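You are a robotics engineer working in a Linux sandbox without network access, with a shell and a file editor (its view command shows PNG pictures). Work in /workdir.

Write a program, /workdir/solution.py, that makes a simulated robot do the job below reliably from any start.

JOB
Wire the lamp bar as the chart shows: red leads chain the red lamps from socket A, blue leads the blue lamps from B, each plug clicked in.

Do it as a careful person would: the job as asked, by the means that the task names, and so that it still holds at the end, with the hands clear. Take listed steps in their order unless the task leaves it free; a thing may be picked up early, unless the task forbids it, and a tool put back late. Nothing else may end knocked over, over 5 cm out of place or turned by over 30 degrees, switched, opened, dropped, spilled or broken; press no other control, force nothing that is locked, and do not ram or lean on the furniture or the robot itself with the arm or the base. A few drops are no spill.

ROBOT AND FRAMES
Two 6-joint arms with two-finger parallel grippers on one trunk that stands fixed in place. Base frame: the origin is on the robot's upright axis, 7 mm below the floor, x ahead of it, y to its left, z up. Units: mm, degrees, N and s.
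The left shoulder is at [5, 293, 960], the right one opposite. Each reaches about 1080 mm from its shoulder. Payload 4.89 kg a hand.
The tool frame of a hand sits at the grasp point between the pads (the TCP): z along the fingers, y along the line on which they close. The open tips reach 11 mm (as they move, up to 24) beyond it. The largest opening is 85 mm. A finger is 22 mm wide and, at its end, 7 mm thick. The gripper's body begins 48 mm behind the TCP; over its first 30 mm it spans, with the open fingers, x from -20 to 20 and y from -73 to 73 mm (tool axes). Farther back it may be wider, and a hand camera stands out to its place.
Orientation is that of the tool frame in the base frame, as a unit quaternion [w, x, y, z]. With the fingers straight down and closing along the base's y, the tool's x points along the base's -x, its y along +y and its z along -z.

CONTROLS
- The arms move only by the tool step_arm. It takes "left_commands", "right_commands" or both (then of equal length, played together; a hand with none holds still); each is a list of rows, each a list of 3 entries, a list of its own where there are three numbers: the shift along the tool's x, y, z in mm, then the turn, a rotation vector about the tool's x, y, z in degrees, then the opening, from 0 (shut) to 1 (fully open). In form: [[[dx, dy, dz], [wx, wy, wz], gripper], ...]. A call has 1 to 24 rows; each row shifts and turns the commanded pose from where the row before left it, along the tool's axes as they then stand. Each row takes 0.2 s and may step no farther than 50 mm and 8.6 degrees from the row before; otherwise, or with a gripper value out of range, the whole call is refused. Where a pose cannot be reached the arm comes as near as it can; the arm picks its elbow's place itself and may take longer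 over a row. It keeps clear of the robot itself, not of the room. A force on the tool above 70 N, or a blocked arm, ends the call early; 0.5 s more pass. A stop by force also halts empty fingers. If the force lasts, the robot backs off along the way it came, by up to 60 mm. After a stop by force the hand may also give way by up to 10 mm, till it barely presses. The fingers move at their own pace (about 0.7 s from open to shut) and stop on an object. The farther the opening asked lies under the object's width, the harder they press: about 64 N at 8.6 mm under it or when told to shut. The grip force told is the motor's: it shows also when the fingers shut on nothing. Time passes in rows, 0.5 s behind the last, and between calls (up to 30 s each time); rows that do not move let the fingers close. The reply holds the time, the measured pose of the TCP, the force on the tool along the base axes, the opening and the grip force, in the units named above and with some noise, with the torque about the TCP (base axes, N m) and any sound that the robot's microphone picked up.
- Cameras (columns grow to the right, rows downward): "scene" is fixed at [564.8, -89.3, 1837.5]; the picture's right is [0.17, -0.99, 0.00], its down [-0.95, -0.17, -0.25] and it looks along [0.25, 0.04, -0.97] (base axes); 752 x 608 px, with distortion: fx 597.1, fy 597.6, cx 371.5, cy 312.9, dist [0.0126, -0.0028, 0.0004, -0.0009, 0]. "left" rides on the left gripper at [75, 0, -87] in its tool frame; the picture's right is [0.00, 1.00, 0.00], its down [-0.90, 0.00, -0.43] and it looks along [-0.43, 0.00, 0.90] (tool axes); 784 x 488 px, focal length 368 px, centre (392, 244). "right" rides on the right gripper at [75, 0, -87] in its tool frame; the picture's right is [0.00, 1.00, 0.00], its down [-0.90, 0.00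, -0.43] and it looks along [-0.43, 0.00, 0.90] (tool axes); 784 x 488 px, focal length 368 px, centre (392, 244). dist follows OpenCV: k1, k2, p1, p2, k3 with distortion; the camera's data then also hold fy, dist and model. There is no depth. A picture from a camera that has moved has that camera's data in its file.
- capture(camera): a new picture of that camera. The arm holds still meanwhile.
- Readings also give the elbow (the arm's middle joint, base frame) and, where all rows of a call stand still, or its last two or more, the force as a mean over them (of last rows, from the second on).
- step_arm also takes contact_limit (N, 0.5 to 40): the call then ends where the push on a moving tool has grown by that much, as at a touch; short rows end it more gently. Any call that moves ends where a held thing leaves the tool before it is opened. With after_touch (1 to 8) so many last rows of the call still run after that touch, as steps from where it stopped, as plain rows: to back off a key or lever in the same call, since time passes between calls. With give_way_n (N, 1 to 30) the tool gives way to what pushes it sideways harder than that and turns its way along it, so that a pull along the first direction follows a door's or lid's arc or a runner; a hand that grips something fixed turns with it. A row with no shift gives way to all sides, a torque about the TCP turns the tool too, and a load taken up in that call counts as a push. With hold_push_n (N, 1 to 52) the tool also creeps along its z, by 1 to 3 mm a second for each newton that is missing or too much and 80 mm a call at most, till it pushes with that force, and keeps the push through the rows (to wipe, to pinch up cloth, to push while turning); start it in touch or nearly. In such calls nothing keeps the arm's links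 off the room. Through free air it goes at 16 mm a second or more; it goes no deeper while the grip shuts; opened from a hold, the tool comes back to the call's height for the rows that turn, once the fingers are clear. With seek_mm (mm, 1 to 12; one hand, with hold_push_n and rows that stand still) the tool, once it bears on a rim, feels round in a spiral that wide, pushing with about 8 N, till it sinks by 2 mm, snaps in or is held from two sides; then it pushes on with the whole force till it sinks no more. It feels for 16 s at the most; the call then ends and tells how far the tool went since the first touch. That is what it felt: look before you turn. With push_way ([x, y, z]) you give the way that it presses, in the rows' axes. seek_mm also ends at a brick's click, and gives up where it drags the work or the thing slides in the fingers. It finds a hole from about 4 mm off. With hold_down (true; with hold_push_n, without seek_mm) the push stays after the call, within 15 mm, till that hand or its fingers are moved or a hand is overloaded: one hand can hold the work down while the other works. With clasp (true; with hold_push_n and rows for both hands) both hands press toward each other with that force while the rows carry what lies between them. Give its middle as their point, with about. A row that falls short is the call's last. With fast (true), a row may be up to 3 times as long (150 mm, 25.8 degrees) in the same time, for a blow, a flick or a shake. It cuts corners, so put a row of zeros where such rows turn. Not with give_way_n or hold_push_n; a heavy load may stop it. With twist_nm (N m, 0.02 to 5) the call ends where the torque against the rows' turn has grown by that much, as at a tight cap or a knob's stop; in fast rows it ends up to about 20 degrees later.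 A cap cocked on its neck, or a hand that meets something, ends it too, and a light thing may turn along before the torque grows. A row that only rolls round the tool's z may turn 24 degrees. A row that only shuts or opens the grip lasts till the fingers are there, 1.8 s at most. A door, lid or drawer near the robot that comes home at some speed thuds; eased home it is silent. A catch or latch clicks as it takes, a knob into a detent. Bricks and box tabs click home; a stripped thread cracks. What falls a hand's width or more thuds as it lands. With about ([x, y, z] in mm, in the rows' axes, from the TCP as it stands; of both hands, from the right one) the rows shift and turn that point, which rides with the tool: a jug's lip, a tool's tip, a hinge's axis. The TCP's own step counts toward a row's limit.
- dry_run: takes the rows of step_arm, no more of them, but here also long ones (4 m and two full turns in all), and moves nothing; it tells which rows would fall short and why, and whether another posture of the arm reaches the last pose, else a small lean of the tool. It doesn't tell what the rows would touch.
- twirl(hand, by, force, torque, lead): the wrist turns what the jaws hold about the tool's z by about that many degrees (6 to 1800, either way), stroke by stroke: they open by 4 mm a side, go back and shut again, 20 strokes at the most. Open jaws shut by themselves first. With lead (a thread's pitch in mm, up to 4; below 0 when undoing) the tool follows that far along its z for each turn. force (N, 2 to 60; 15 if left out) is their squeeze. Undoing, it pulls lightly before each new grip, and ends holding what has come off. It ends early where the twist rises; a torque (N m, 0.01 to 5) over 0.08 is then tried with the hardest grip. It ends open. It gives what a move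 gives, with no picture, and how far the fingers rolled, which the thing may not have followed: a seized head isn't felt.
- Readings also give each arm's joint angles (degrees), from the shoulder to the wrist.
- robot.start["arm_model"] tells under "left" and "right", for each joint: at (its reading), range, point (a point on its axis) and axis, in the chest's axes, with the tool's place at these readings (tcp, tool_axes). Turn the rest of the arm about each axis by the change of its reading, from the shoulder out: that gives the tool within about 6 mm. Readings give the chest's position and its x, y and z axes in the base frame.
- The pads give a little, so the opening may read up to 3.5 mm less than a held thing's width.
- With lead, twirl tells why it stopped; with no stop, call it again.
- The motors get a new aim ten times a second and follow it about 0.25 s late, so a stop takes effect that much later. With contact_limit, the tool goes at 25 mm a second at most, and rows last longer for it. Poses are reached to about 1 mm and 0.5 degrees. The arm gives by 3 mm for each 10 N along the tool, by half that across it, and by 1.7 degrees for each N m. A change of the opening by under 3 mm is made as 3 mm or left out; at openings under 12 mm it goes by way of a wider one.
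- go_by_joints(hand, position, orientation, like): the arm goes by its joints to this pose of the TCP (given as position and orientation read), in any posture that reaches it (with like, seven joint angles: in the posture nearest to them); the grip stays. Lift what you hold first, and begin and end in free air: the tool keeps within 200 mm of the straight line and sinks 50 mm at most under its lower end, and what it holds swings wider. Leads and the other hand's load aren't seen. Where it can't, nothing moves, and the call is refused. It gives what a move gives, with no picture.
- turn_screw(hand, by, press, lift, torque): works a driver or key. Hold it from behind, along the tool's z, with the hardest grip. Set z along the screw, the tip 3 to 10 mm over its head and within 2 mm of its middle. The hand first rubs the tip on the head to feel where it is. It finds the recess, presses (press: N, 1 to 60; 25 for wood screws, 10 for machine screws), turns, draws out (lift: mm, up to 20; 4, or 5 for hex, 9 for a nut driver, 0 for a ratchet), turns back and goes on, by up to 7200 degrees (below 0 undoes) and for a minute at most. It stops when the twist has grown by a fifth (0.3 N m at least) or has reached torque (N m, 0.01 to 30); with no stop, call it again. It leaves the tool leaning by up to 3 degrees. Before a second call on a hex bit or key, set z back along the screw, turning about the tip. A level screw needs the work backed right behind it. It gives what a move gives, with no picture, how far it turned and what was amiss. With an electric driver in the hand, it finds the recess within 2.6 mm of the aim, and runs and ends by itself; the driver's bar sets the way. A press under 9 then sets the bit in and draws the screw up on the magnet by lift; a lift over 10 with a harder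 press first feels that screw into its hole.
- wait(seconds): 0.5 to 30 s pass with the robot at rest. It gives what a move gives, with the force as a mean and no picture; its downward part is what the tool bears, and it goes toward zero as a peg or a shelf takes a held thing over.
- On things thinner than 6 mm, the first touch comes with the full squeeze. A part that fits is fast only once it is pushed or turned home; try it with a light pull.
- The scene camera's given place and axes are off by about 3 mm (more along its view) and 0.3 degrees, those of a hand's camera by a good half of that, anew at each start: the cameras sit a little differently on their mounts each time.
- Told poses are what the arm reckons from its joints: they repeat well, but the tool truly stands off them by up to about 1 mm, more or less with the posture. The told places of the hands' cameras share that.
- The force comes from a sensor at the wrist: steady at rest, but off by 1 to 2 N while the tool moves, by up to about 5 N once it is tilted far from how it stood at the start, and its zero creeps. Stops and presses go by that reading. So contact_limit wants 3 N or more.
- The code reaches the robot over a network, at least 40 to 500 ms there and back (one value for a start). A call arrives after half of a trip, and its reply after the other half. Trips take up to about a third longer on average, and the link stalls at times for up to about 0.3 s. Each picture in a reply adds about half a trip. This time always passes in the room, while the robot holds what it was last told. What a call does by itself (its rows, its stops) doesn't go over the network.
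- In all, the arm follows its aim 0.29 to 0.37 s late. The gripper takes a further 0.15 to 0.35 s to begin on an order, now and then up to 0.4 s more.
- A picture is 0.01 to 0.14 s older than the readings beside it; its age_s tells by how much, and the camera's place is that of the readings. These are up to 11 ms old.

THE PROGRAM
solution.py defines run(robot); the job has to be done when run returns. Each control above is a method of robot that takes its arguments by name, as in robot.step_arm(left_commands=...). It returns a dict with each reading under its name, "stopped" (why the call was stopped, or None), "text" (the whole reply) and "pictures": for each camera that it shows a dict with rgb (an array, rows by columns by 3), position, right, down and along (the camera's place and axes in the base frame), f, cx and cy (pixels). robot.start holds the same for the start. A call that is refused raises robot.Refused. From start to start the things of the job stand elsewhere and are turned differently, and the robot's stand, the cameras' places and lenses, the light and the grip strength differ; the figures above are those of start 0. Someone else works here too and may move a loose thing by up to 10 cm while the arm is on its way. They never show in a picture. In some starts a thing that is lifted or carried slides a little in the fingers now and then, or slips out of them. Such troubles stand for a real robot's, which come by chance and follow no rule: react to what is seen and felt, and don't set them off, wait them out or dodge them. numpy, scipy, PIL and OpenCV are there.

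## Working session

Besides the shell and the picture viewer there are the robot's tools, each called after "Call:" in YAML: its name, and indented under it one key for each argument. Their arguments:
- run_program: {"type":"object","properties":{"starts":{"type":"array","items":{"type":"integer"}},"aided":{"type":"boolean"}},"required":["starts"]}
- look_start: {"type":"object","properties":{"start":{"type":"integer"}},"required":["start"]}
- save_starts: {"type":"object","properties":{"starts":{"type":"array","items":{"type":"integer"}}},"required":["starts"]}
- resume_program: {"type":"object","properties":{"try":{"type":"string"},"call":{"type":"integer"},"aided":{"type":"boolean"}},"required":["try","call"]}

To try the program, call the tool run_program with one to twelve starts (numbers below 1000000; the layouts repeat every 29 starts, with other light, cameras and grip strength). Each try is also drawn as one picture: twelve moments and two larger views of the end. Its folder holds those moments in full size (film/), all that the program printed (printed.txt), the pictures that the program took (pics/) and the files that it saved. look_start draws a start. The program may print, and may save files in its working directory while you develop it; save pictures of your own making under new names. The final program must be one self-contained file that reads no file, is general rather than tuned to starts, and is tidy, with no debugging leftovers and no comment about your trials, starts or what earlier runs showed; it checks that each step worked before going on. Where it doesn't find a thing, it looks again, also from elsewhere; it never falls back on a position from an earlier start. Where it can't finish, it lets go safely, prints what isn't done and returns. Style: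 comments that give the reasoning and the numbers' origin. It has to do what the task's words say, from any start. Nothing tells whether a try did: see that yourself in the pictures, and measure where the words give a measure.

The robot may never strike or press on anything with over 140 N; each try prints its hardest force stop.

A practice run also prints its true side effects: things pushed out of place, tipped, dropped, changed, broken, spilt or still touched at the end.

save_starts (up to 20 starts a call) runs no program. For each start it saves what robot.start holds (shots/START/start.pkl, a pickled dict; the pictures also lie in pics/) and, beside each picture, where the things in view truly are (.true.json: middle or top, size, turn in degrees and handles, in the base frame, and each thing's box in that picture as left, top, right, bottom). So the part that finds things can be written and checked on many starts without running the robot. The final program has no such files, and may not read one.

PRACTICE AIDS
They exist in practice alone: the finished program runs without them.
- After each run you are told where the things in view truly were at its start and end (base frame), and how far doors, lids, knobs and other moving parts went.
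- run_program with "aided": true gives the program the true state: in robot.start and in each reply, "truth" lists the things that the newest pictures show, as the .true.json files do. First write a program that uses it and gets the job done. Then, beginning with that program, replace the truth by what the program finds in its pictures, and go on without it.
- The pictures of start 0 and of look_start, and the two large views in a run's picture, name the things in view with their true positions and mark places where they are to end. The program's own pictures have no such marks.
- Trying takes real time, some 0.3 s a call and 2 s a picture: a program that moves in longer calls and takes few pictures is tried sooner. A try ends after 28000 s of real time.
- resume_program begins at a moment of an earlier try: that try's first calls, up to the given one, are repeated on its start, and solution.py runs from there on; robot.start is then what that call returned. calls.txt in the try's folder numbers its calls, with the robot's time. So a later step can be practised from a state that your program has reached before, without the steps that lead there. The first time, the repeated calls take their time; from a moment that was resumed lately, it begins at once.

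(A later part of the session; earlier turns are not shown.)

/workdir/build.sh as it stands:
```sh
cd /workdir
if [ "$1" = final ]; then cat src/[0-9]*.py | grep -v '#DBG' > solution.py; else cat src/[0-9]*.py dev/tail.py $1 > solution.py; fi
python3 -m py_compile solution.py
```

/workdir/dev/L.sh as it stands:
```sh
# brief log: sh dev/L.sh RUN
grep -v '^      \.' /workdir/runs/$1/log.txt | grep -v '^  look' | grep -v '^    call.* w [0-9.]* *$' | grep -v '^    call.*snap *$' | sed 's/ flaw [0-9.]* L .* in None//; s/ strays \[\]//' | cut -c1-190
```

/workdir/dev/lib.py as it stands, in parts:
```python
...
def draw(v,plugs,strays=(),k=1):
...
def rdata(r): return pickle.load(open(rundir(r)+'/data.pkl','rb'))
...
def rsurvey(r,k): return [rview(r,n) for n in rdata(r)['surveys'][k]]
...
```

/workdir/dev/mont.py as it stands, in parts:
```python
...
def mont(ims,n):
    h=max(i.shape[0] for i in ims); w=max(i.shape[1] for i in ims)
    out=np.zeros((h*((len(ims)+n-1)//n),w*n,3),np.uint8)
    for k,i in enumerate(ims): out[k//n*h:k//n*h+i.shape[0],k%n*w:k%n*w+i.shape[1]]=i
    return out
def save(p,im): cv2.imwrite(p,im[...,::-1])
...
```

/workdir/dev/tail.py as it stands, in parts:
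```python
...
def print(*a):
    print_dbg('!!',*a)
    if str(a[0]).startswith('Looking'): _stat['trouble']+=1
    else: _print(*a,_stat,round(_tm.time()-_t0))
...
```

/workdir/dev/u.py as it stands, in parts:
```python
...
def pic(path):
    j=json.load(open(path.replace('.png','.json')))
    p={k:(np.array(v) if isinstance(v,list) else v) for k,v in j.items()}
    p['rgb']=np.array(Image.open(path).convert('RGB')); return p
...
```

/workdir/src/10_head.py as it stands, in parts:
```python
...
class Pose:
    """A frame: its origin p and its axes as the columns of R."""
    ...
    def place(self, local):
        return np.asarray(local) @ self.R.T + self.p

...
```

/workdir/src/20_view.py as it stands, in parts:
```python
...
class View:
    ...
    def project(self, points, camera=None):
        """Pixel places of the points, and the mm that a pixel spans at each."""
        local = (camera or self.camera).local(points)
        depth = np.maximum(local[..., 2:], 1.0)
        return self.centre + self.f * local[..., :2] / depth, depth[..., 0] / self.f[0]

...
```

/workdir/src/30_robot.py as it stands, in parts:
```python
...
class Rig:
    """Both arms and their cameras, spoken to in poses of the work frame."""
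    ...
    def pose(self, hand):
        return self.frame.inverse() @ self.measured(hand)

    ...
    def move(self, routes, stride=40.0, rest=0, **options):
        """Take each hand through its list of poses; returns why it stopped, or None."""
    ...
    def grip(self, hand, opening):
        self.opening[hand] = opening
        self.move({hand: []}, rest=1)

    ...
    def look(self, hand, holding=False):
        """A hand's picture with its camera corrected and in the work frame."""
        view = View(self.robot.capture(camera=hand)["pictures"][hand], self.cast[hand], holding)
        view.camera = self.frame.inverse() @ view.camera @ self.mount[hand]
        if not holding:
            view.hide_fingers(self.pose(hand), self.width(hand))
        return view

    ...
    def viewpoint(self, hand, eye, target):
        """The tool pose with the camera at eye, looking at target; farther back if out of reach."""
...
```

Call:
run_program:
  starts: [1,2,3,4,5,6,21,28]

```text
start 1: the program ran to its end; ended at 795 s after 513 calls; force stops 0; side effects: none; picture: runs/010_start1/film.png
truly, at the start (base frame, mm): red plug lead middle [663.0, 327.0, 746.0]; red barrel plug middle [726.0, 401.0, 750.0], turned -59.0 degrees; red barrel plug middle [757.0, 327.0, 750.0], turned -64.0 degrees; red plug lead middle [684.0, 137.0, 746.0]; red barrel plug middle [778.0, 183.0, 750.0], turned -85.0 degrees; red barrel plug middle [756.0, 89.0, 750.0], turned -71.0 degrees; red plug lead middle [722.0, -72.0, 748.0]; red barrel plug middle [806.0, -32.0, 750.0], turned -83.0 degrees; red barrel plug middle [811.0, -87.0, 750.0], turned -78.0 degrees; blue plug lead middle [724.0, 249.0, 746.0]; blue barrel plug middle [786.0, 305.0, 750.0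], turned -72.0 degrees; blue barrel plug middle [810.0, 280.0, 750.0], turned -51.0 degrees; blue plug lead middle [722.0, -36.0, 746.0]; blue barrel plug middle [800.0, 15.0, 750.0], turned -77.0 degrees; blue barrel plug middle [814.0, -49.0, 750.0], turned -77.0 degrees; blue plug lead middle [743.0, -220.0, 746.0]
truly, at the end (base frame, mm): red plug lead middle [753.0, 354.0, 765.0]; red barrel plug middle [834.0, 409.0, 779.0], turned -87.0 degrees; red barrel plug middle [839.0, 305.0, 779.0], turned -87.0 degrees; red plug lead middle [765.0, 189.0, 768.0]; red barrel plug middle [841.0, 262.0, 779.0], turned -87.0 degrees; red barrel plug middle [848.0, 115.0, 779.0], turned -87.0 degrees; red plug lead middle [774.0, -5.0, 767.0]; red barrel plug middle [850.0, 73.0, 779.0], turned -87.0 degrees; red barrel plug middle [857.0, -75.0, 779.0], turned -88.0 degrees; blue plug lead middle [761.0, 285.0, 768.0]; blue barrel plug middle [836.0, 367.0, 779.0], turned -86.0 degrees; blue barrel plug middle [843.0, 210.0, 779.0], turned -88.0 degrees; blue plug lead middle [769.0, 90.0, 767.0]; blue barrel plug middle [845.0, 168.0, 779.0], turned -87.0 degrees; blue barrel plug middle [852.0, 20.0, 779.0], turned -88.0 degrees; blue plug lead middle [777.0, -100.0, 769.0]
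All six leads are wired and clicked in. {'seat': 19, 'slide': 1, 'trouble': 9, 'extra': 1} 834

start 2: the program ran to its end; ended at 639 s after 377 calls; force stops 0; side effects: none; picture: runs/010_start2/film.png
truly, at the start (base frame, mm): red plug lead middle [646.0, 294.0, 750.0]; red barrel plug middle [739.0, 288.0, 754.0], turned -101.0 degrees; red barrel plug middle [719.0, 262.0, 754.0], turned -89.0 degrees; red plug lead middle [722.0, 115.0, 750.0]; red barrel plug middle [795.0, 178.0, 754.0], turned -95.0 degrees; red barrel plug middle [789.0, 112.0, 754.0], turned -95.0 degrees; red plug lead middle [710.0, -198.0, 751.0]; red barrel plug middle [776.0, -134.0, 754.0], turned -67.0 degrees; red barrel plug middle [802.0, -191.0, 754.0], turned -65.0 degrees; blue plug lead middle [641.0, 195.0, 750.0]; blue barrel plug middle [740.0, 212.0, 754.0], turned -84.0 degrees; blue barrel plug middle [710.0, 178.0, 754.0], turned -78.0 degrees; blue plug lead middle [696.0, 18.0, 750.0]; blue barrel plug middle [775.0, -32.0, 754.0], turned -145.0 degrees; blue barrel plug middle [722.0, -71.0, 754.0], turned -144.0 degrees; blue plug lead middle [675.0, -254.0, 750.0]
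truly, at the end (base frame, mm): red plug lead middle [759.0, 260.0, 772.0]; red barrel plug middle [843.0, 310.0, 783.0], turned -90.0 degrees; red barrel plug middle [842.0, 205.0, 783.0], turned -91.0 degrees; red plug lead middle [772.0, 74.0, 772.0]; red barrel plug middle [841.0, 163.0, 783.0], turned -90.0 degrees; red barrel plug middle [840.0, 15.0, 783.0], turned -91.0 degrees; red plug lead middle [759.0, -103.0, 772.0]; red barrel plug middle [839.0, -27.0, 783.0], turned -90.0 degrees; red barrel plug middle [838.0, -175.0, 783.0], turned -91.0 degrees; blue plug lead middle [763.0, 187.0, 771.0]; blue barrel plug middle [841.0, 268.0, 783.0], turned -90.0 degrees; blue barrel plug middle [841.0, 110.0, 783.0], turned -91.0 degrees; blue plug lead middle [759.0, -5.0, 772.0]; blue barrel plug middle [840.0, 68.0, 783.0], turned -90.0 degrees; blue barrel plug middle [839.0, -80.0, 783.0], turned -91.0 degrees; blue plug lead middle [759.0, -188.0, 772.0]
All six leads are wired and clicked in. {'seat': 12, 'slide': 2, 'trouble': 0, 'extra': 0} 682

start 3: the program ran to its end; ended at 705 s after 421 calls; force stops 0; side effects: none; picture: runs/010_start3/film.png
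truly, at the start (base frame, mm): red plug lead middle [464.0, 45.0, 750.0]; red barrel plug middle [443.0, 126.0, 752.0], turned -6.0 degrees; red barrel plug middle [487.0, 135.0, 752.0], turned -7.0 degrees; red plug lead middle [597.0, -71.0, 748.0]; red barrel plug middle [652.0, -1.0, 752.0], turned -60.0 degrees; red barrel plug middle [688.0, -47.0, 752.0], turned -58.0 degrees; red plug lead middle [681.0, -234.0, 747.0]; red barrel plug middle [709.0, -138.0, 752.0], turned -33.0 degrees; red barrel plug middle [762.0, -196.0, 752.0], turned -37.0 degrees; blue plug lead middle [521.0, 23.0, 748.0]; blue barrel plug middle [559.0, 91.0, 752.0], turned -73.0 degrees; blue barrel plug middle [617.0, 58.0, 752.0], turned -52.0 degrees; blue plug lead middle [742.0, -124.0, 748.0]; blue barrel plug middle [773.0, -39.0, 752.0], turned -36.0 degrees; blue barrel plug middle [826.0, -78.0, 752.0], turned -36.0 degrees; blue plug lead middle [818.0, -338.0, 747.0]
truly, at the end (base frame, mm): red plug lead middle [514.0, 103.0, 772.0]; red barrel plug middle [523.0, 203.0, 781.0], turned -38.0 degrees; red barrel plug middle [605.0, 138.0, 781.0], turned -39.0 degrees; red plug lead middle [646.0, 3.0, 768.0]; red barrel plug middle [638.0, 111.0, 781.0], turned -38.0 degrees; red barrel plug middle [753.0, 19.0, 781.0], turned -39.0 degrees; red plug lead middle [794.0, -116.0, 770.0]; red barrel plug middle [786.0, -8.0, 781.0], turned -38.0 degrees; red barrel plug middle [901.0, -100.0, 781.0], turned -39.0 degrees; blue plug lead middle [571.0, 66.0, 766.0]; blue barrel plug middle [556.0, 177.0, 781.0], turned -39.0 degrees; blue barrel plug middle [679.0, 78.0, 781.0], turned -39.0 degrees; blue plug lead middle [717.0, -54.0, 769.0]; blue barrel plug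 middle [712.0, 52.0, 781.0], turned -38.0 degrees; blue barrel plug middle [827.0, -40.0, 781.0], turned -39.0 degrees; blue plug lead middle [869.0, -177.0, 771.0]
All six leads are wired and clicked in. {'seat': 16, 'slide': 0, 'trouble': 4, 'extra': 0} 736

start 4: the program ran to its end; ended at 709 s after 438 calls; force stops 0; side effects: none; picture: runs/010_start4/film.png
truly, at the start (base frame, mm): red plug lead middle [717.0, 252.0, 736.0]; red barrel plug middle [804.0, 212.0, 740.0], turned -131.0 degrees; red barrel plug middle [772.0, 201.0, 740.0], turned -114.0 degrees; red plug lead middle [751.0, 7.0, 740.0]; red barrel plug middle [788.0, -38.0, 740.0], turned -141.0 degrees; red barrel plug middle [845.0, -21.0, 741.0], turned -122.0 degrees; red plug lead middle [759.0, -233.0, 736.0]; red barrel plug middle [852.0, -252.0, 740.0], turned -113.0 degrees; red barrel plug middle [824.0, -288.0, 740.0], turned -109.0 degrees; blue plug lead middle [729.0, 86.0, 736.0]; blue barrel plug middle [823.0, 102.0, 740.0], turned -96.0 degrees; blue barrel plug middle [806.0, 66.0, 740.0], turned -76.0 degrees; blue plug lead middle [752.0, -208.0, 738.0]; blue barrel plug middle [787.0, -133.0, 740.0], turned -53.0 degrees; blue barrel plug middle [856.0, -185.0, 740.0], turned -72.0 degrees; blue plug lead middle [712.0, -415.0, 736.0]
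truly, at the end (base frame, mm): red plug lead middle [804.0, 153.0, 759.0]; red barrel plug middle [886.0, 212.0, 769.0], turned -88.0 degrees; red barrel plug middle [890.0, 107.0, 769.0], turned -88.0 degrees; red plug lead middle [816.0, -11.0, 759.0]; red barrel plug middle [891.0, 65.0, 769.0], turned -88.0 degrees; red barrel plug middle [896.0, -82.0, 769.0], turned -89.0 degrees; red plug lead middle [821.0, -202.0, 757.0]; red barrel plug middle [898.0, -125.0, 769.0], turned -87.0 degrees; red barrel plug middle [903.0, -273.0, 769.0], turned -88.0 degrees; blue plug lead middle [812.0, 89.0, 757.0]; blue barrel plug middle [887.0, 170.0, 769.0], turned -88.0 degrees; blue barrel plug middle [893.0, 12.0, 769.0], turned -89.0 degrees; blue plug lead middle [818.0, -108.0, 769.0]; blue barrel plug middle [894.0, -30.0, 769.0], turned -25.0 degrees; blue barrel plug middle [900.0, -178.0, 769.0], turned 92.0 degrees; blue plug lead middle [823.0, -296.0, 759.0]
All six leads are wired and clicked in. {'seat': 13, 'slide': 3, 'trouble': 1, 'extra': 3} 748

start 5: the program ran to its end; ended at 827 s after 491 calls; force stops 0; side effects: none; picture: runs/010_start5/film.png
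truly, at the start (base frame, mm): red plug lead middle [615.0, 171.0, 737.0]; red barrel plug middle [657.0, 245.0, 740.0], turned -52.0 degrees; red barrel plug middle [697.0, 217.0, 740.0], turned -52.0 degrees; red plug lead middle [697.0, -3.0, 737.0]; red barrel plug middle [778.0, 29.0, 740.0], turned -80.0 degrees; red barrel plug middle [784.0, 4.0, 740.0], turned -68.0 degrees; red plug lead middle [677.0, -239.0, 737.0]; red barrel plug middle [746.0, -227.0, 740.0], turned -130.0 degrees; red barrel plug middle [768.0, -266.0, 740.0], turned -81.0 degrees; blue plug lead middle [683.0, 112.0, 737.0]; blue barrel plug middle [765.0, 155.0, 740.0], turned -83.0 degrees; blue barrel plug middle [773.0, 90.0, 740.0], turned -83.0 degrees; blue plug lead middle [638.0, -113.0, 737.0]; blue barrel plug middle [728.0, -74.0, 740.0], turned -85.0 degrees; blue barrel plug middle [721.0, -145.0, 740.0], turned -86.0 degrees; blue plug lead middle [630.0, -359.0, 737.0]
truly, at the end (base frame, mm): red plug lead middle [736.0, 187.0, 756.0]; red barrel plug middle [821.0, 239.0, 769.0], turned -91.0 degrees; red barrel plug middle [819.0, 134.0, 769.0], turned -91.0 degrees; red plug lead middle [738.0, 21.0, 759.0]; red barrel plug middle [818.0, 92.0, 769.0], turned -91.0 degrees; red barrel plug middle [815.0, -56.0, 769.0], turned -92.0 degrees; red plug lead middle [735.0, -172.0, 755.0]; red barrel plug middle [814.0, -98.0, 769.0], turned -91.0 degrees; red barrel plug middle [812.0, -246.0, 769.0], turned -91.0 degrees; blue plug lead middle [740.0, 118.0, 754.0]; blue barrel plug middle [820.0, 196.0, 769.0], turned -90.0 degrees; blue barrel plug middle [817.0, 39.0, 769.0], turned -92.0 degrees; blue plug lead middle [735.0, -75.0, 757.0]; blue barrel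 plug middle [816.0, -4.0, 769.0], turned -91.0 degrees; blue barrel plug middle [813.0, -151.0, 769.0], turned -92.0 degrees; blue plug lead middle [730.0, -266.0, 758.0]
All six leads are wired and clicked in. {'seat': 14, 'slide': 5, 'trouble': 3, 'extra': 0} 866

start 6: the program ran to its end; ended at 1006 s after 517 calls; force stops 0; side effects: none; picture: runs/010_start6/film.png
truly, at the start (base frame, mm): red plug lead middle [651.0, 355.0, 735.0]; red barrel plug middle [731.0, 372.0, 739.0], turned -100.0 degrees; red barrel plug middle [742.0, 328.0, 739.0], turned -99.0 degrees; red plug lead middle [721.0, 3.0, 736.0]; red barrel plug middle [746.0, 96.0, 739.0], turned -38.0 degrees; red barrel plug middle [819.0, 29.0, 739.0], turned -59.0 degrees; red plug lead middle [664.0, -135.0, 736.0]; red barrel plug middle [761.0, -141.0, 739.0], turned -105.0 degrees; red barrel plug middle [712.0, -218.0, 739.0], turned -133.0 degrees; blue plug lead middle [661.0, 181.0, 736.0]; blue barrel plug middle [725.0, 240.0, 739.0], turned -71.0 degrees; blue barrel plug middle [760.0, 175.0, 739.0], turned -86.0 degrees; blue plug lead middle [713.0, -74.0, 736.0]; blue barrel plug middle [793.0, -68.0, 739.0], turned -105.0 degrees; blue barrel plug middle [805.0, -90.0, 739.0], turned -87.0 degrees; blue plug lead middle [666.0, -281.0, 736.0]
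truly, at the end (base frame, mm): red plug lead middle [777.0, 270.0, 758.0]; red barrel plug middle [864.0, 318.0, 769.0], turned -93.0 degrees; red barrel plug middle [857.0, 213.0, 769.0], turned -94.0 degrees; red plug lead middle [772.0, 101.0, 757.0]; red barrel plug middle [856.0, 171.0, 768.0], turned -92.0 degrees; red barrel plug middle [847.0, 23.0, 768.0], turned -93.0 degrees; red plug lead middle [761.0, -87.0, 756.0]; red barrel plug middle [844.0, -19.0, 768.0], turned -92.0 degrees; red barrel plug middle [836.0, -166.0, 768.0], turned -94.0 degrees; blue plug lead middle [779.0, 201.0, 754.0]; blue barrel plug middle [862.0, 276.0, 768.0], turned -93.0 degrees; blue barrel plug middle [853.0, 118.0, 768.0], turned -94.0 degrees; blue plug lead middle [766.0, 6.0, 759.0]; blue barrel plug middle [850.0, 76.0, 769.0], turned -93.0 degrees; blue barrel plug middle [841.0, -71.0, 769.0], turned -93.0 degrees; blue plug lead middle [754.0, -183.0, 758.0]
All six leads are wired and clicked in. {'seat': 18, 'slide': 3, 'trouble': 7, 'extra': 0} 939

start 21: the program ran to its end; ended at 692 s after 450 calls; force stops 0; side effects: none; picture: runs/010_start21/film.png
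truly, at the start (base frame, mm): red plug lead middle [670.0, 310.0, 750.0]; red barrel plug middle [774.0, 316.0, 754.0], turned -107.0 degrees; red barrel plug middle [727.0, 241.0, 754.0], turned -114.0 degrees; red plug lead middle [646.0, 12.0, 752.0]; red barrel plug middle [698.0, 81.0, 754.0], turned -63.0 degrees; red barrel plug middle [745.0, 31.0, 755.0], turned -64.0 degrees; red plug lead middle [637.0, -162.0, 753.0]; red barrel plug middle [695.0, -196.0, 754.0], turned -130.0 degrees; red barrel plug middle [730.0, -178.0, 755.0], turned -112.0 degrees; blue plug lead middle [689.0, 164.0, 751.0]; blue barrel plug middle [744.0, 190.0, 754.0], turned -112.0 degrees; blue barrel plug middle [786.0, 159.0, 755.0], turned -115.0 degrees; blue plug lead middle [681.0, -40.0, 751.0]; blue barrel plug middle [774.0, -7.0, 754.0], turned -74.0 degrees; blue barrel plug middle [732.0, -125.0, 754.0], turned -126.0 degrees; blue plug lead middle [805.0, -363.0, 750.0]
truly, at the end (base frame, mm): red plug lead middle [751.0, 247.0, 768.0]; red barrel plug middle [833.0, 303.0, 782.0], turned -89.0 degrees; red barrel plug middle [834.0, 198.0, 783.0], turned -90.0 degrees; red plug lead middle [756.0, 80.0, 775.0]; red barrel plug middle [835.0, 156.0, 783.0], turned -89.0 degrees; red barrel plug middle [836.0, 8.0, 783.0], turned -90.0 degrees; red plug lead middle [763.0, -119.0, 776.0]; red barrel plug middle [836.0, -34.0, 783.0], turned -89.0 degrees; red barrel plug middle [838.0, -181.0, 783.0], turned 91.0 degrees; blue plug lead middle [758.0, 177.0, 773.0]; blue barrel plug middle [834.0, 261.0, 783.0], turned -89.0 degrees; blue barrel plug middle [835.0, 104.0, 783.0], turned -90.0 degrees; blue plug lead middle [758.0, -12.0, 767.0]; blue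 barrel plug middle [834.0, 61.0, 782.0], turned -89.0 degrees; blue barrel plug middle [837.0, -86.0, 783.0], turned -90.0 degrees; blue plug lead middle [757.0, -202.0, 774.0]
All six leads are wired and clicked in. {'seat': 12, 'slide': 4, 'trouble': 1, 'extra': 5} 791

start 28: the program ran to its end; ended at 896 s after 507 calls; force stops 10, the hardest at 102 N; side effects: none; picture: runs/010_start28/film.png
truly, at the start (base frame, mm): red plug lead middle [560.0, 290.0, 734.0]; red barrel plug middle [655.0, 301.0, 746.0], turned -75.0 degrees; red barrel plug middle [626.0, 240.0, 746.0], turned -105.0 degrees; red plug lead middle [713.0, 35.0, 742.0]; red barrel plug middle [751.0, 112.0, 746.0], turned -58.0 degrees; red barrel plug middle [798.0, 77.0, 746.0], turned -32.0 degrees; red plug lead middle [565.0, -179.0, 742.0]; red barrel plug middle [662.0, -151.0, 746.0], turned -86.0 degrees; red barrel plug middle [638.0, -199.0, 746.0], turned -90.0 degrees; blue plug lead middle [686.0, 209.0, 748.0]; blue barrel plug middle [778.0, 184.0, 748.0], turned -99.0 degrees; blue barrel plug middle [755.0, 208.0, 746.0], turned -76.0 degrees; blue plug lead middle [695.0, -58.0, 743.0]; blue barrel plug middle [769.0, -109.0, 746.0], turned -143.0 degrees; blue barrel plug middle [743.0, -127.0, 746.0], turned -119.0 degrees; blue plug lead middle [624.0, -292.0, 742.0]
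truly, at the end (base frame, mm): red plug lead middle [755.0, 254.0, 757.0]; red barrel plug middle [840.0, 288.0, 775.0], turned -95.0 degrees; red barrel plug middle [829.0, 184.0, 775.0], turned -97.0 degrees; red plug lead middle [743.0, 89.0, 759.0]; red barrel plug middle [824.0, 142.0, 775.0], turned -96.0 degrees; red barrel plug middle [808.0, -4.0, 775.0], turned -99.0 degrees; red plug lead middle [718.0, -113.0, 761.0]; red barrel plug middle [804.0, -47.0, 775.0], turned -96.0 degrees; red barrel plug middle [788.0, -194.0, 775.0], turned -97.0 degrees; blue plug lead middle [763.0, 169.0, 765.0]; blue barrel plug middle [835.0, 246.0, 775.0], turned -96.0 degrees; blue barrel plug middle [818.0, 89.0, 774.0], turned 54.0 degrees; blue plug lead middle [727.0, -22.0, 764.0]; blue barrel plug middle [813.0, 48.0, 776.0], turned -96.0 degrees; blue barrel plug middle [798.0, -99.0, 776.0], turned -97.0 degrees; blue plug lead middle [706.0, -206.0, 765.0]
All six leads are wired and clicked in. {'seat': 13, 'slide': 4, 'trouble': 10, 'extra': 5} 974
```

```bash
cd /workdir; sh dev/L.sh 010_start28 | grep -v '^pressed.*True\|^inhand\|^hover\|^BAR' | cut -c1-200 | head -70
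```

```text
SURVEY 0 views 8 plugs 12 leads 5 flaw 0.62 link 9 alt 999
SURVEY 1 views 14 plugs 12 leads 6 flaw 0.63 link 10 alt 999
cannot seat 3 IN grip
SEAT red  [-145.4, -455.0, 7.0] yaw 9 pit 0 goal 3 OUT right 24 [-5.5, 0.0, 19.7] lean 10 h 36.0
SURVEY 2 views 8 plugs 12 leads 5 flaw 0.65 link 15 alt 999
SURVEY 3 views 14 plugs 12 leads 6 flaw 0.58 link 17 alt 999
SEAT red  [-115.5, -489.4, 7.0] yaw -75 pit 0 goal 5 IN right 24 [-5.5, 0.0, 19.7] lean 10 h 36.0
SURVEY 4 views 8 plugs 12 leads 5 flaw 0.61 link 12 alt 999
SURVEY 5 views 14 plugs 12 leads 6 flaw 0.66 link 14 alt 999
cannot seat 3 IN grip
SEAT red  [-199.1, -6.3, 7.0] yaw 20 pit 0 goal A left 24 [-5.5, 0.0, 19.7] lean 10 h 36.0
SURVEY 6 views 8 plugs 12 leads 6 flaw 0.79 link 13 alt 999
cannot seat 3 IN grip
SEAT red  [-84.7, -184.8, 7.0] yaw 38 pit 0 goal 1 OUT left 24 [-5.5, 0.0, 19.7] lean 10 h 36.0
SURVEY 7 views 8 plugs 12 leads 6 flaw 0.58 link 12 alt 999
SEAT red  [-26.2, -208.1, 7.0] yaw 23 pit 0 goal 3 IN left 24 [-5.5, 0.0, 19.7] lean 10 h 36.0
SURVEY 8 views 8 plugs 12 leads 6 flaw 0.66 link 13 alt 999
cannot seat 2 IN grip
SEAT blue [-43.7, -402.7, 7.0] yaw -46 pit 0 goal 2 OUT left 22 [-14.2, 2.0, 20.4] lean 17 h 55.0
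SURVEY 9 views 8 plugs 12 leads 6 flaw 0.73 link 9 alt 999
SEAT blue [-33.4, -427.6, 7.0] yaw -35 pit 0 goal 4 IN right 24 [-8.2, 0.0, 20.4] lean 17 h 36.0
SURVEY 10 views 8 plugs 12 leads 6 flaw 0.69 link 10 alt 999
SEAT blue [-91.1, -607.7, 7.0] yaw -24 pit 0 goal 4 OUT right 24 [-14.2, 0.0, 20.4] lean 17 h 55.0
SURVEY 11 views 8 plugs 12 leads 6 flaw 0.67 link 9 alt 999
SEAT blue [-86.2, -581.9, 7.0] yaw -54 pit 0 goal 6 IN right 24 [-5.5, 0.0, 19.7] lean 10 h 36.0
    call 260 458.6 right [-85.1, -578.1, 26.5] F [0.3, 0.6, 0.7] w 24.0  stopped in row 5 (right hand): the force on the tool changed by as much as was asked; the commanded pose now l 
SURVEY 12 views 8 plugs 12 leads 6 flaw 0.66 link 8 alt 999
cannot seat 2 IN grip
cannot seat B grip
SEAT red  [-213.9, -73.1, 7.0] yaw -72 pit 0 goal 1 IN left 24 [-5.5, 0.0, 19.7] lean 10 h 36.0
SURVEY 13 views 8 plugs 12 leads 6 flaw 0.76 link 9 alt 999
cannot seat B grip
cannot seat 2 IN grip
shift 11.7 [-137.  -94.   10.] [260. 110.   0.]
FREE blue [-61.1, -111.2, 8.6] yaw -1 pit -7 goal B True
SLIDE left 4.0 [-137.  -94.   26.] [-156. -202.   26.]
SURVEY 14 views 8 plugs 12 leads 6 flaw 0.94 link 12 alt 999
SEAT blue [-80.2, -209.9, 7.0] yaw 7 pit 0 goal B left 24 [-5.5, 0.0, 19.7] lean 10 h 54.0
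SURVEY 15 views 8 plugs 11 leads 5 flaw 0.66 link 10 alt 999
SURVEY 16 views 14 plugs 11 leads 5 flaw 0.63 link 11 alt 999
SURVEY 17 views 18 plugs 11 leads 5 flaw 0.72 link 12 alt 999
SURVEY 18 views 8 plugs 12 leads 6 flaw 1.48 link 25 alt 999
cannot seat 2 IN grip
shift 18.3 [-140. -132.   17.] [100. 140.   0.]
FREE blue [-24.5, -120.6, 11.2] yaw 20 pit -11 goal 2 IN True
SLIDE left 4.0 [-140. -132.   33.] [-164.    5.   33.]
    call 390 702.5 left [-148.8, -7.6, 165.5] F [17.6, -7.5, -18.3] w 13.7  stopped in row 3 (left hand): the force on the tool passed its limit at 75 N (the readings are from after the  
    call 391 705.0 left [-97.2, -128.7, 189.3] F [8.3, 7.8, -24.8] w 84.8  stopped in row 9 (left hand): the force on the tool passed its limit at 88 N (the readings are from after the  
!! Looking again: stopped in row 9 (left hand): the force on the tool passed its limit at 88 N (the readings are from after the stop); the commanded pose is now the measured one
    call 392 706.5 left [-89.2, -143.3, 186.6] F [9.8, 10.1, -27.9] w 84.8  stopped in row 4 (left hand): the force on the tool passed its limit at 102 N (the readings are from after the 
!! Looking again: stopped in row 4 (left hand): the force on the tool passed its limit at 102 N (the readings are from after the stop); the commanded pose is now the measured one
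    call 393 707.8 left [-85.0, -149.3, 186.4] F [9.6, 12.3, -31.1] w 84.8  stopped in row 3 (left hand): the force on the tool passed its limit at 102 N (the readings are from after the 
!! Looking again: stopped in row 3 (left hand): the force on the tool passed its limit at 102 N (the readings are from after the stop); the commanded pose is now the measured one
    call 394 709.0 left [-83.4, -150.6, 188.6] F [11.1, 15.1, -32.8] w 84.8  stopped in row 3 (left hand): the force on the tool passed its limit at 85 N (the readings are from after the  
!! Looking again: stopped in row 3 (left hand): the force on the tool passed its limit at 85 N (the readings are from after the stop); the commanded pose is now the measured one
    call 395 710.3 left [-83.0, -154.2, 186.4] F [9.9, 13.4, -31.6] w 84.8  stopped in row 3 (left hand): the force on the tool passed its limit at 100 N (the readings are from after the 
!! Looking again: stopped in row 3 (left hand): the force on the tool passed its limit at 100 N (the readings are from after the stop); the commanded pose is now the measured one
    call 396 711.5 left [-82.1, -153.3, 189.6] F [11.2, 15.0, -33.5] w 84.8  stopped in row 3 (left hand): the force on the tool passed its limit at 85 N (the readings are from after the  
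!! Looking again: stopped in row 3 (left hand): the force on the tool passed its limit at 85 N (the readings are from after the stop); the commanded pose is now the measured one
    call 397 712.8 left [-81.7, -155.7, 189.6] F [10.9, 15.0, -34.7] w 84.8  stopped in row 3 (left hand): the force on the tool passed its limit at 100 N (the readings are from after the 
!! Looking again: stopped in row 3 (left hand): the force on the tool passed its limit at 100 N (the readings are from after the stop); the commanded pose is now the measured one
    call 398 714.0 left [-82.1, -153.8, 192.2] F [11.1, 14.6, -31.6] w 84.8  stopped in row 3 (left hand): the force on the tool passed its limit at 85 N (the readings are from after the  
!! Looking again: stopped in row 3 (left hand): the force on the tool passed its limit at 85 N (the readings are from after the stop); the commanded pose is now the measured one
    call 399 715.3 left [-82.5, -156.8, 194.0] F [8.1, 10.3, -23.1] w 84.8  stopped in row 3 (left hand): the force on the tool passed its limit at 96 N (the readings are from after the  
!! Looking again: stopped in row 3 (left hand): the force on the tool passed its limit at 96 N (the readings are from after the stop); the commanded pose is now the measured one
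    call 400 716.7 left [-89.9, -175.2, 255.2] F [-0.6, 0.9, -0.7] w 85.2 pop  
!! Looking again: the left hand fell short of its goal
SURVEY 19 views 8 plugs 12 leads 6 flaw 1.43 link 31 alt 999
cannot seat 2 IN grip
cannot seat B grip
```

View /workdir/runs/010_start28/film.png

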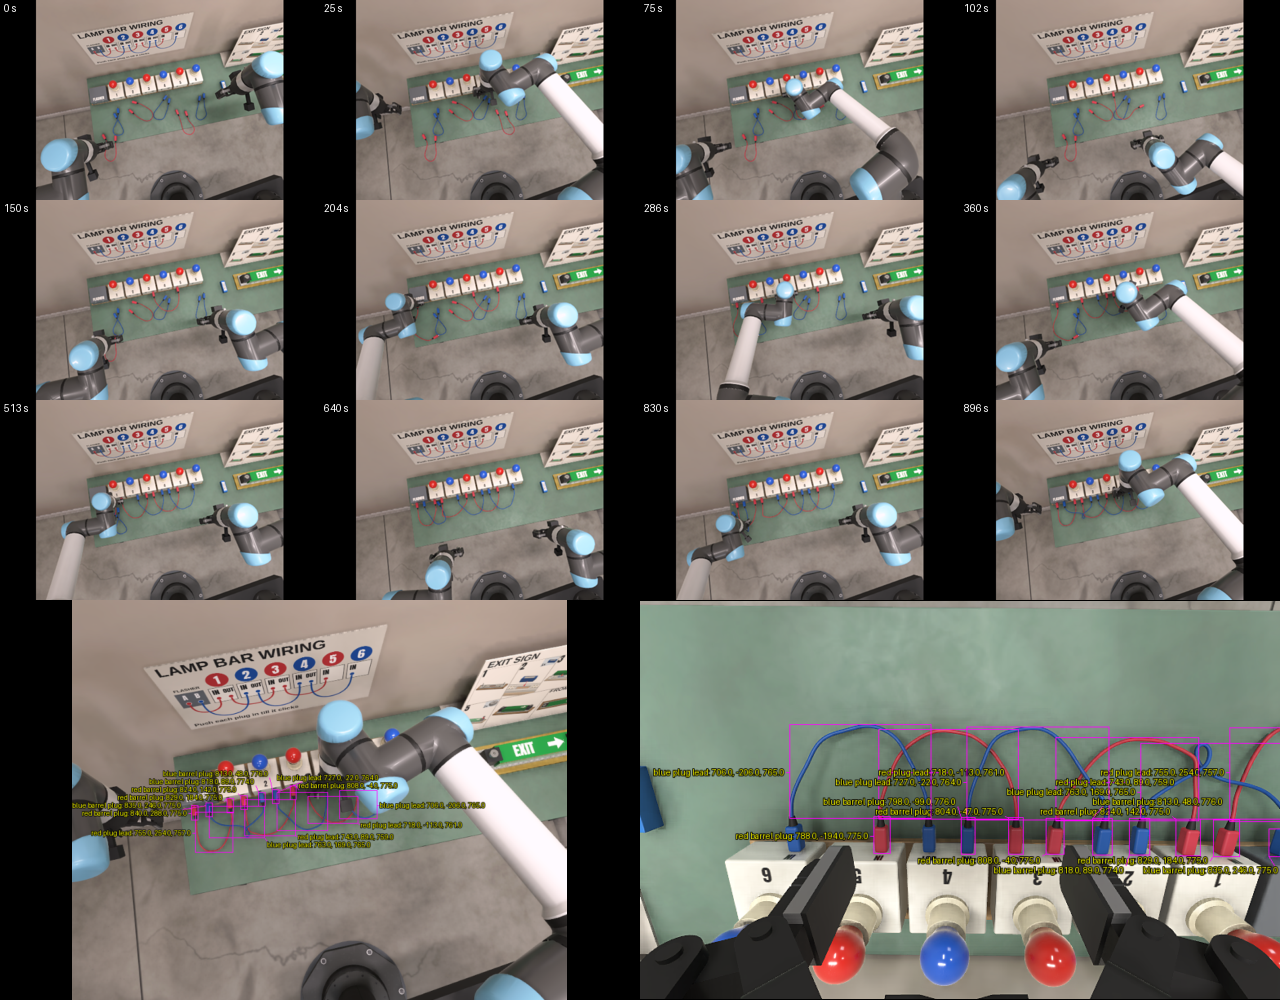

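```bash
cd /workdir && grep -v '^      \.' runs/010_start28/log.txt | sed -n '/SURVEY 18/,/call 391/p' | cut -c1-150;  sh dev/L.sh 010_start28 | sed -n '/SURVEY 19/,$p' | cut -c1-150; cd dev; cat >> lib.py <<'E'
def top(r,k,idx=(0,2,6),box=None,sc=None):
    V=rsurvey(r,k); ims=[]
    for i in idx:
        v=V[i]; im=draw(v,sc.plugs if sc else [],k=2)[::-1,::-1]
        u,w=v.project(np.array(box,float))[0].round().astype(int); u=np.clip(u,140,783-140); w=np.clip(w,110,487-110)
        ims.append(cv2.resize(im[(w-110)*2:(w+110)*2,(u-140)*2:(u+140)*2][::-1,::-1],(420,330),interpolation=cv2.INTER_AREA))
    return ims
E
python3 - <<'E'
from lib import *
ims=[]
for k in (13,18,19): ims+=top('010_start28',k,box=(-80,-110,10))
save('/workdir/v/a.png',mont(ims,3))
E
```

```text
SURVEY 18 views 8 plugs 12 leads 6 flaw 1.48 link 25 alt 999 strays []
cannot seat 2 IN grip
shift 18.3 [-140. -132.   17.] [100. 140.   0.]
FREE blue [-24.5, -120.6, 11.2] yaw 20 pit -11 flaw 1.48 L 267 link 25 alt 999 in None goal 2 IN True
SLIDE left 4.0 [-140. -132.   33.] [-164.    5.   33.]
    call 383 683.5 left [-140.2, -132.4, 86.5] F [0.3, 0.8, 0.5] w 12.8   
    call 384 686.5 left [-139.8, -132.5, 31.7] F [-0.1, 0.4, 0.3] w 12.8   
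    call 385 688.4 left [-139.8, -132.5, 31.7] F [-0.2, 0.5, 0.4] w 0.8   
    call 386 695.1 left [-163.9, 5.0, 39.0] F [0.9, -1.0, 0.1] w 0.8   
    call 387 696.2 left [-163.6, 5.5, 32.7] F [1.3, -0.5, 0.4] w 0.8   
    call 388 698.2 left [-164.4, 5.3, 32.7] F [0.3, -0.5, -0.2] w 12.8   
    call 389 699.8 left [-163.9, 5.2, 87.6] F [1.3, -0.6, -0.8] w 12.8   
    call 390 702.5 left [-148.8, -7.6, 165.5] F [17.6, -7.5, -18.3] w 13.7  stopped in row 3 (left hand): the force on the tool passed its limit at 75
    call 391 705.0 left [-97.2, -128.7, 189.3] F [8.3, 7.8, -24.8] w 84.8  stopped in row 9 (left hand): the force on the tool passed its limit at 88 
SURVEY 19 views 8 plugs 12 leads 6 flaw 1.43 link 31 alt 999
cannot seat 2 IN grip
cannot seat B grip
shift 20.8 [-168.  -43.    1.] [100. 140.   0.]
FREE blue [-87.4, -94.0, 7.0] yaw -37 pit 0 goal 2 IN True
SLIDE left 4.0 [-168.  -43.   25.] [-193.   95.   25.]
    call 415 739.2 left [-168.0, -42.9, 23.7] F [0.1, 0.3, 0.8] w 13.2  stopped in row 6 (left hand): the force on the tool changed by as much as was 
SURVEY 20 views 8 plugs 12 leads 6 flaw 0.69 link 16 alt 999
cannot seat 2 IN grip
SEAT blue [-114.2, -13.1, 11.5] yaw -87 pit -11 goal B left 24 [-2.7, 0.0, 21.2] lean 10 h 36.0
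hover [ 1.2 -0.3  0. ] [-16.3   0.1  -1.4] 0.07
inhand [-1.1 -0.1  0.8] [-0.1 -0.1 -0.1] 0.08
pressed B True 52.0 sunk 8.7 off [15.4  0.3  0.7]
SURVEY 21 views 8 plugs 12 leads 6 flaw 0.63 link 10 alt 999
cannot seat 2 IN grip
shift 37.9 [-158.   -1.    3.] [280.  20.   0.]
FREE blue [-47.7, 27.6, 7.0] yaw 17 pit 0 goal 2 IN True
SLIDE left 4.0 [-158.   -1.   25.] [-155.  -21.   25.]
    call 463 824.0 left [-157.5, -1.6, 23.8] F [-0.2, 0.5, 0.8] w 13.2  stopped in row 6 (left hand): the force on the tool changed by as much as was 
SURVEY 22 views 8 plugs 12 leads 6 flaw 0.64 link 12 alt 999
SEAT blue [-54.4, 34.2, 8.8] yaw 31 pit -4 goal 2 IN left 24 [-2.5, 0.0, 19.7] lean 10 h 56.0
hover [ 0.3 -0.8  0. ] [ 0.1 -0.  -1.1] 0.12
inhand [ 0.2  0.  -0. ] [ 0.1 -1.   0.4] 0.05
pressed 2 IN True 35.0 sunk 7.2 off [12.8 -0.6 -0.2]
SURVEY 23 views 8 plugs 12 leads 6 flaw 0.64 link 66 alt 999
!! All six leads are wired and clicked in.
```

View /workdir/v/a.png

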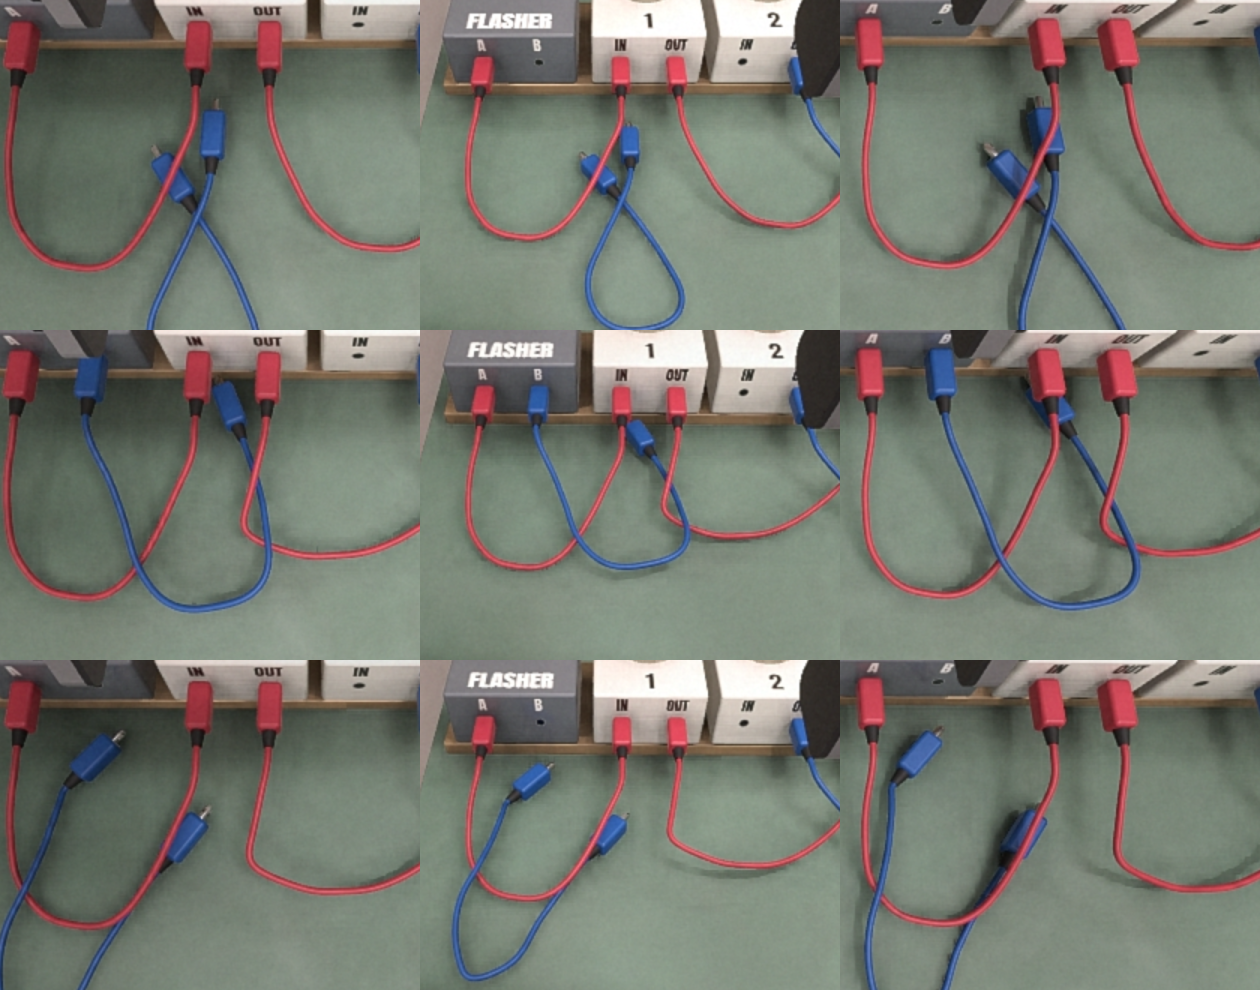

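```bash
cd /workdir/dev && cat >> lib.py <<'E'
def probe(run,body):
    D=rdata(run); p,R=D['bar']; st={k:D['start'][k] for k in ('arm_model','chest position')}
    import json
    open('/workdir/dev/t_probe.py','w').write(f'''
def run(robot):
    robot.start.update({json.loads(json.dumps(st,default=lambda a:a.tolist()))!r})
    rig=Rig(robot); rig.frame=Pose(np.array({p.tolist()}),np.array({R.tolist()}))
'''+body)
E
python3 - <<'E'
from lib import *
probe('010_start28','''
    rig.look('left',True)
    t=rig.pose('left').place([0,0,20])
    rig.move({'right':[rig.viewpoint('right',t+[-120,-220,130],t)]},rest=1); rig.look('right')
    rig.grip('left',60); rig.look('left',True); rig.look('right')
''')
E
cd .. && sh build.sh dev/t_probe.py
```

```text
(no output)
```

Call:
resume_program:
  try: "010_start28"
  call: 389

```text
start 28: the program ran to its end; ended at 707 s after 6 calls; force stops 0; side effects: none; picture: runs/011_start28/film.png
truly, at the start (base frame, mm): red plug lead middle [560.0, 290.0, 734.0]; red barrel plug middle [655.0, 301.0, 746.0], turned -75.0 degrees; red barrel plug middle [626.0, 240.0, 746.0], turned -105.0 degrees; red plug lead middle [713.0, 35.0, 742.0]; red barrel plug middle [751.0, 112.0, 746.0], turned -58.0 degrees; red barrel plug middle [798.0, 77.0, 746.0], turned -32.0 degrees; red plug lead middle [565.0, -179.0, 742.0]; red barrel plug middle [662.0, -151.0, 746.0], turned -86.0 degrees; red barrel plug middle [638.0, -199.0, 746.0], turned -90.0 degrees; blue plug lead middle [686.0, 209.0, 748.0]; blue barrel plug middle [778.0, 184.0, 748.0], turned -99.0 degrees; blue barrel plug middle [755.0, 208.0, 746.0], turned -76.0 degrees; blue plug lead middle [695.0, -58.0, 743.0]; blue barrel plug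 middle [769.0, -109.0, 746.0], turned -143.0 degrees; blue barrel plug middle [743.0, -127.0, 746.0], turned -119.0 degrees; blue plug lead middle [624.0, -292.0, 742.0]
truly, at the end (base frame, mm): red plug lead middle [755.0, 252.0, 757.0]; red barrel plug middle [840.0, 288.0, 775.0], turned -96.0 degrees; red barrel plug middle [829.0, 184.0, 775.0], turned -96.0 degrees; red plug lead middle [745.0, 94.0, 764.0]; red barrel plug middle [824.0, 143.0, 775.0], turned -97.0 degrees; red barrel plug middle [808.0, -4.0, 775.0], turned -99.0 degrees; red plug lead middle [718.0, -113.0, 761.0]; red barrel plug middle [804.0, -47.0, 775.0], turned -96.0 degrees; red barrel plug middle [788.0, -194.0, 775.0], turned -97.0 degrees; blue plug lead middle [735.0, 281.0, 754.0]; blue barrel plug middle [835.0, 247.0, 776.0], turned -98.0 degrees; blue barrel plug middle [733.0, 194.0, 748.0], turned -164.0 degrees; blue plug lead middle [727.0, -22.0, 765.0]; blue barrel plug middle [813.0, 48.0, 776.0], turned -96.0 degrees; blue barrel plug middle [798.0, -99.0, 776.0], turned -96.0 degrees; blue plug lead middle [706.0, -206.0, 765.0]
```

```bash
cd /workdir/dev && python3 - <<'E'
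from lib import *
F=sorted(glob.glob('/workdir/runs/011_start28/pics/*.png')); print(F[-4:])
save('/workdir/v/a.png',mont([cv2.resize(pic(f)['rgb'][::-1,::-1],None,fx=.8,fy=.8) for f in F[-4:-2]],2))
E
```

```text
['/workdir/runs/011_start28/pics/436_left.png', '/workdir/runs/011_start28/pics/438_right.png', '/workdir/runs/011_start28/pics/440_left.png', '/workdir/runs/011_start28/pics/441_right.png']
```

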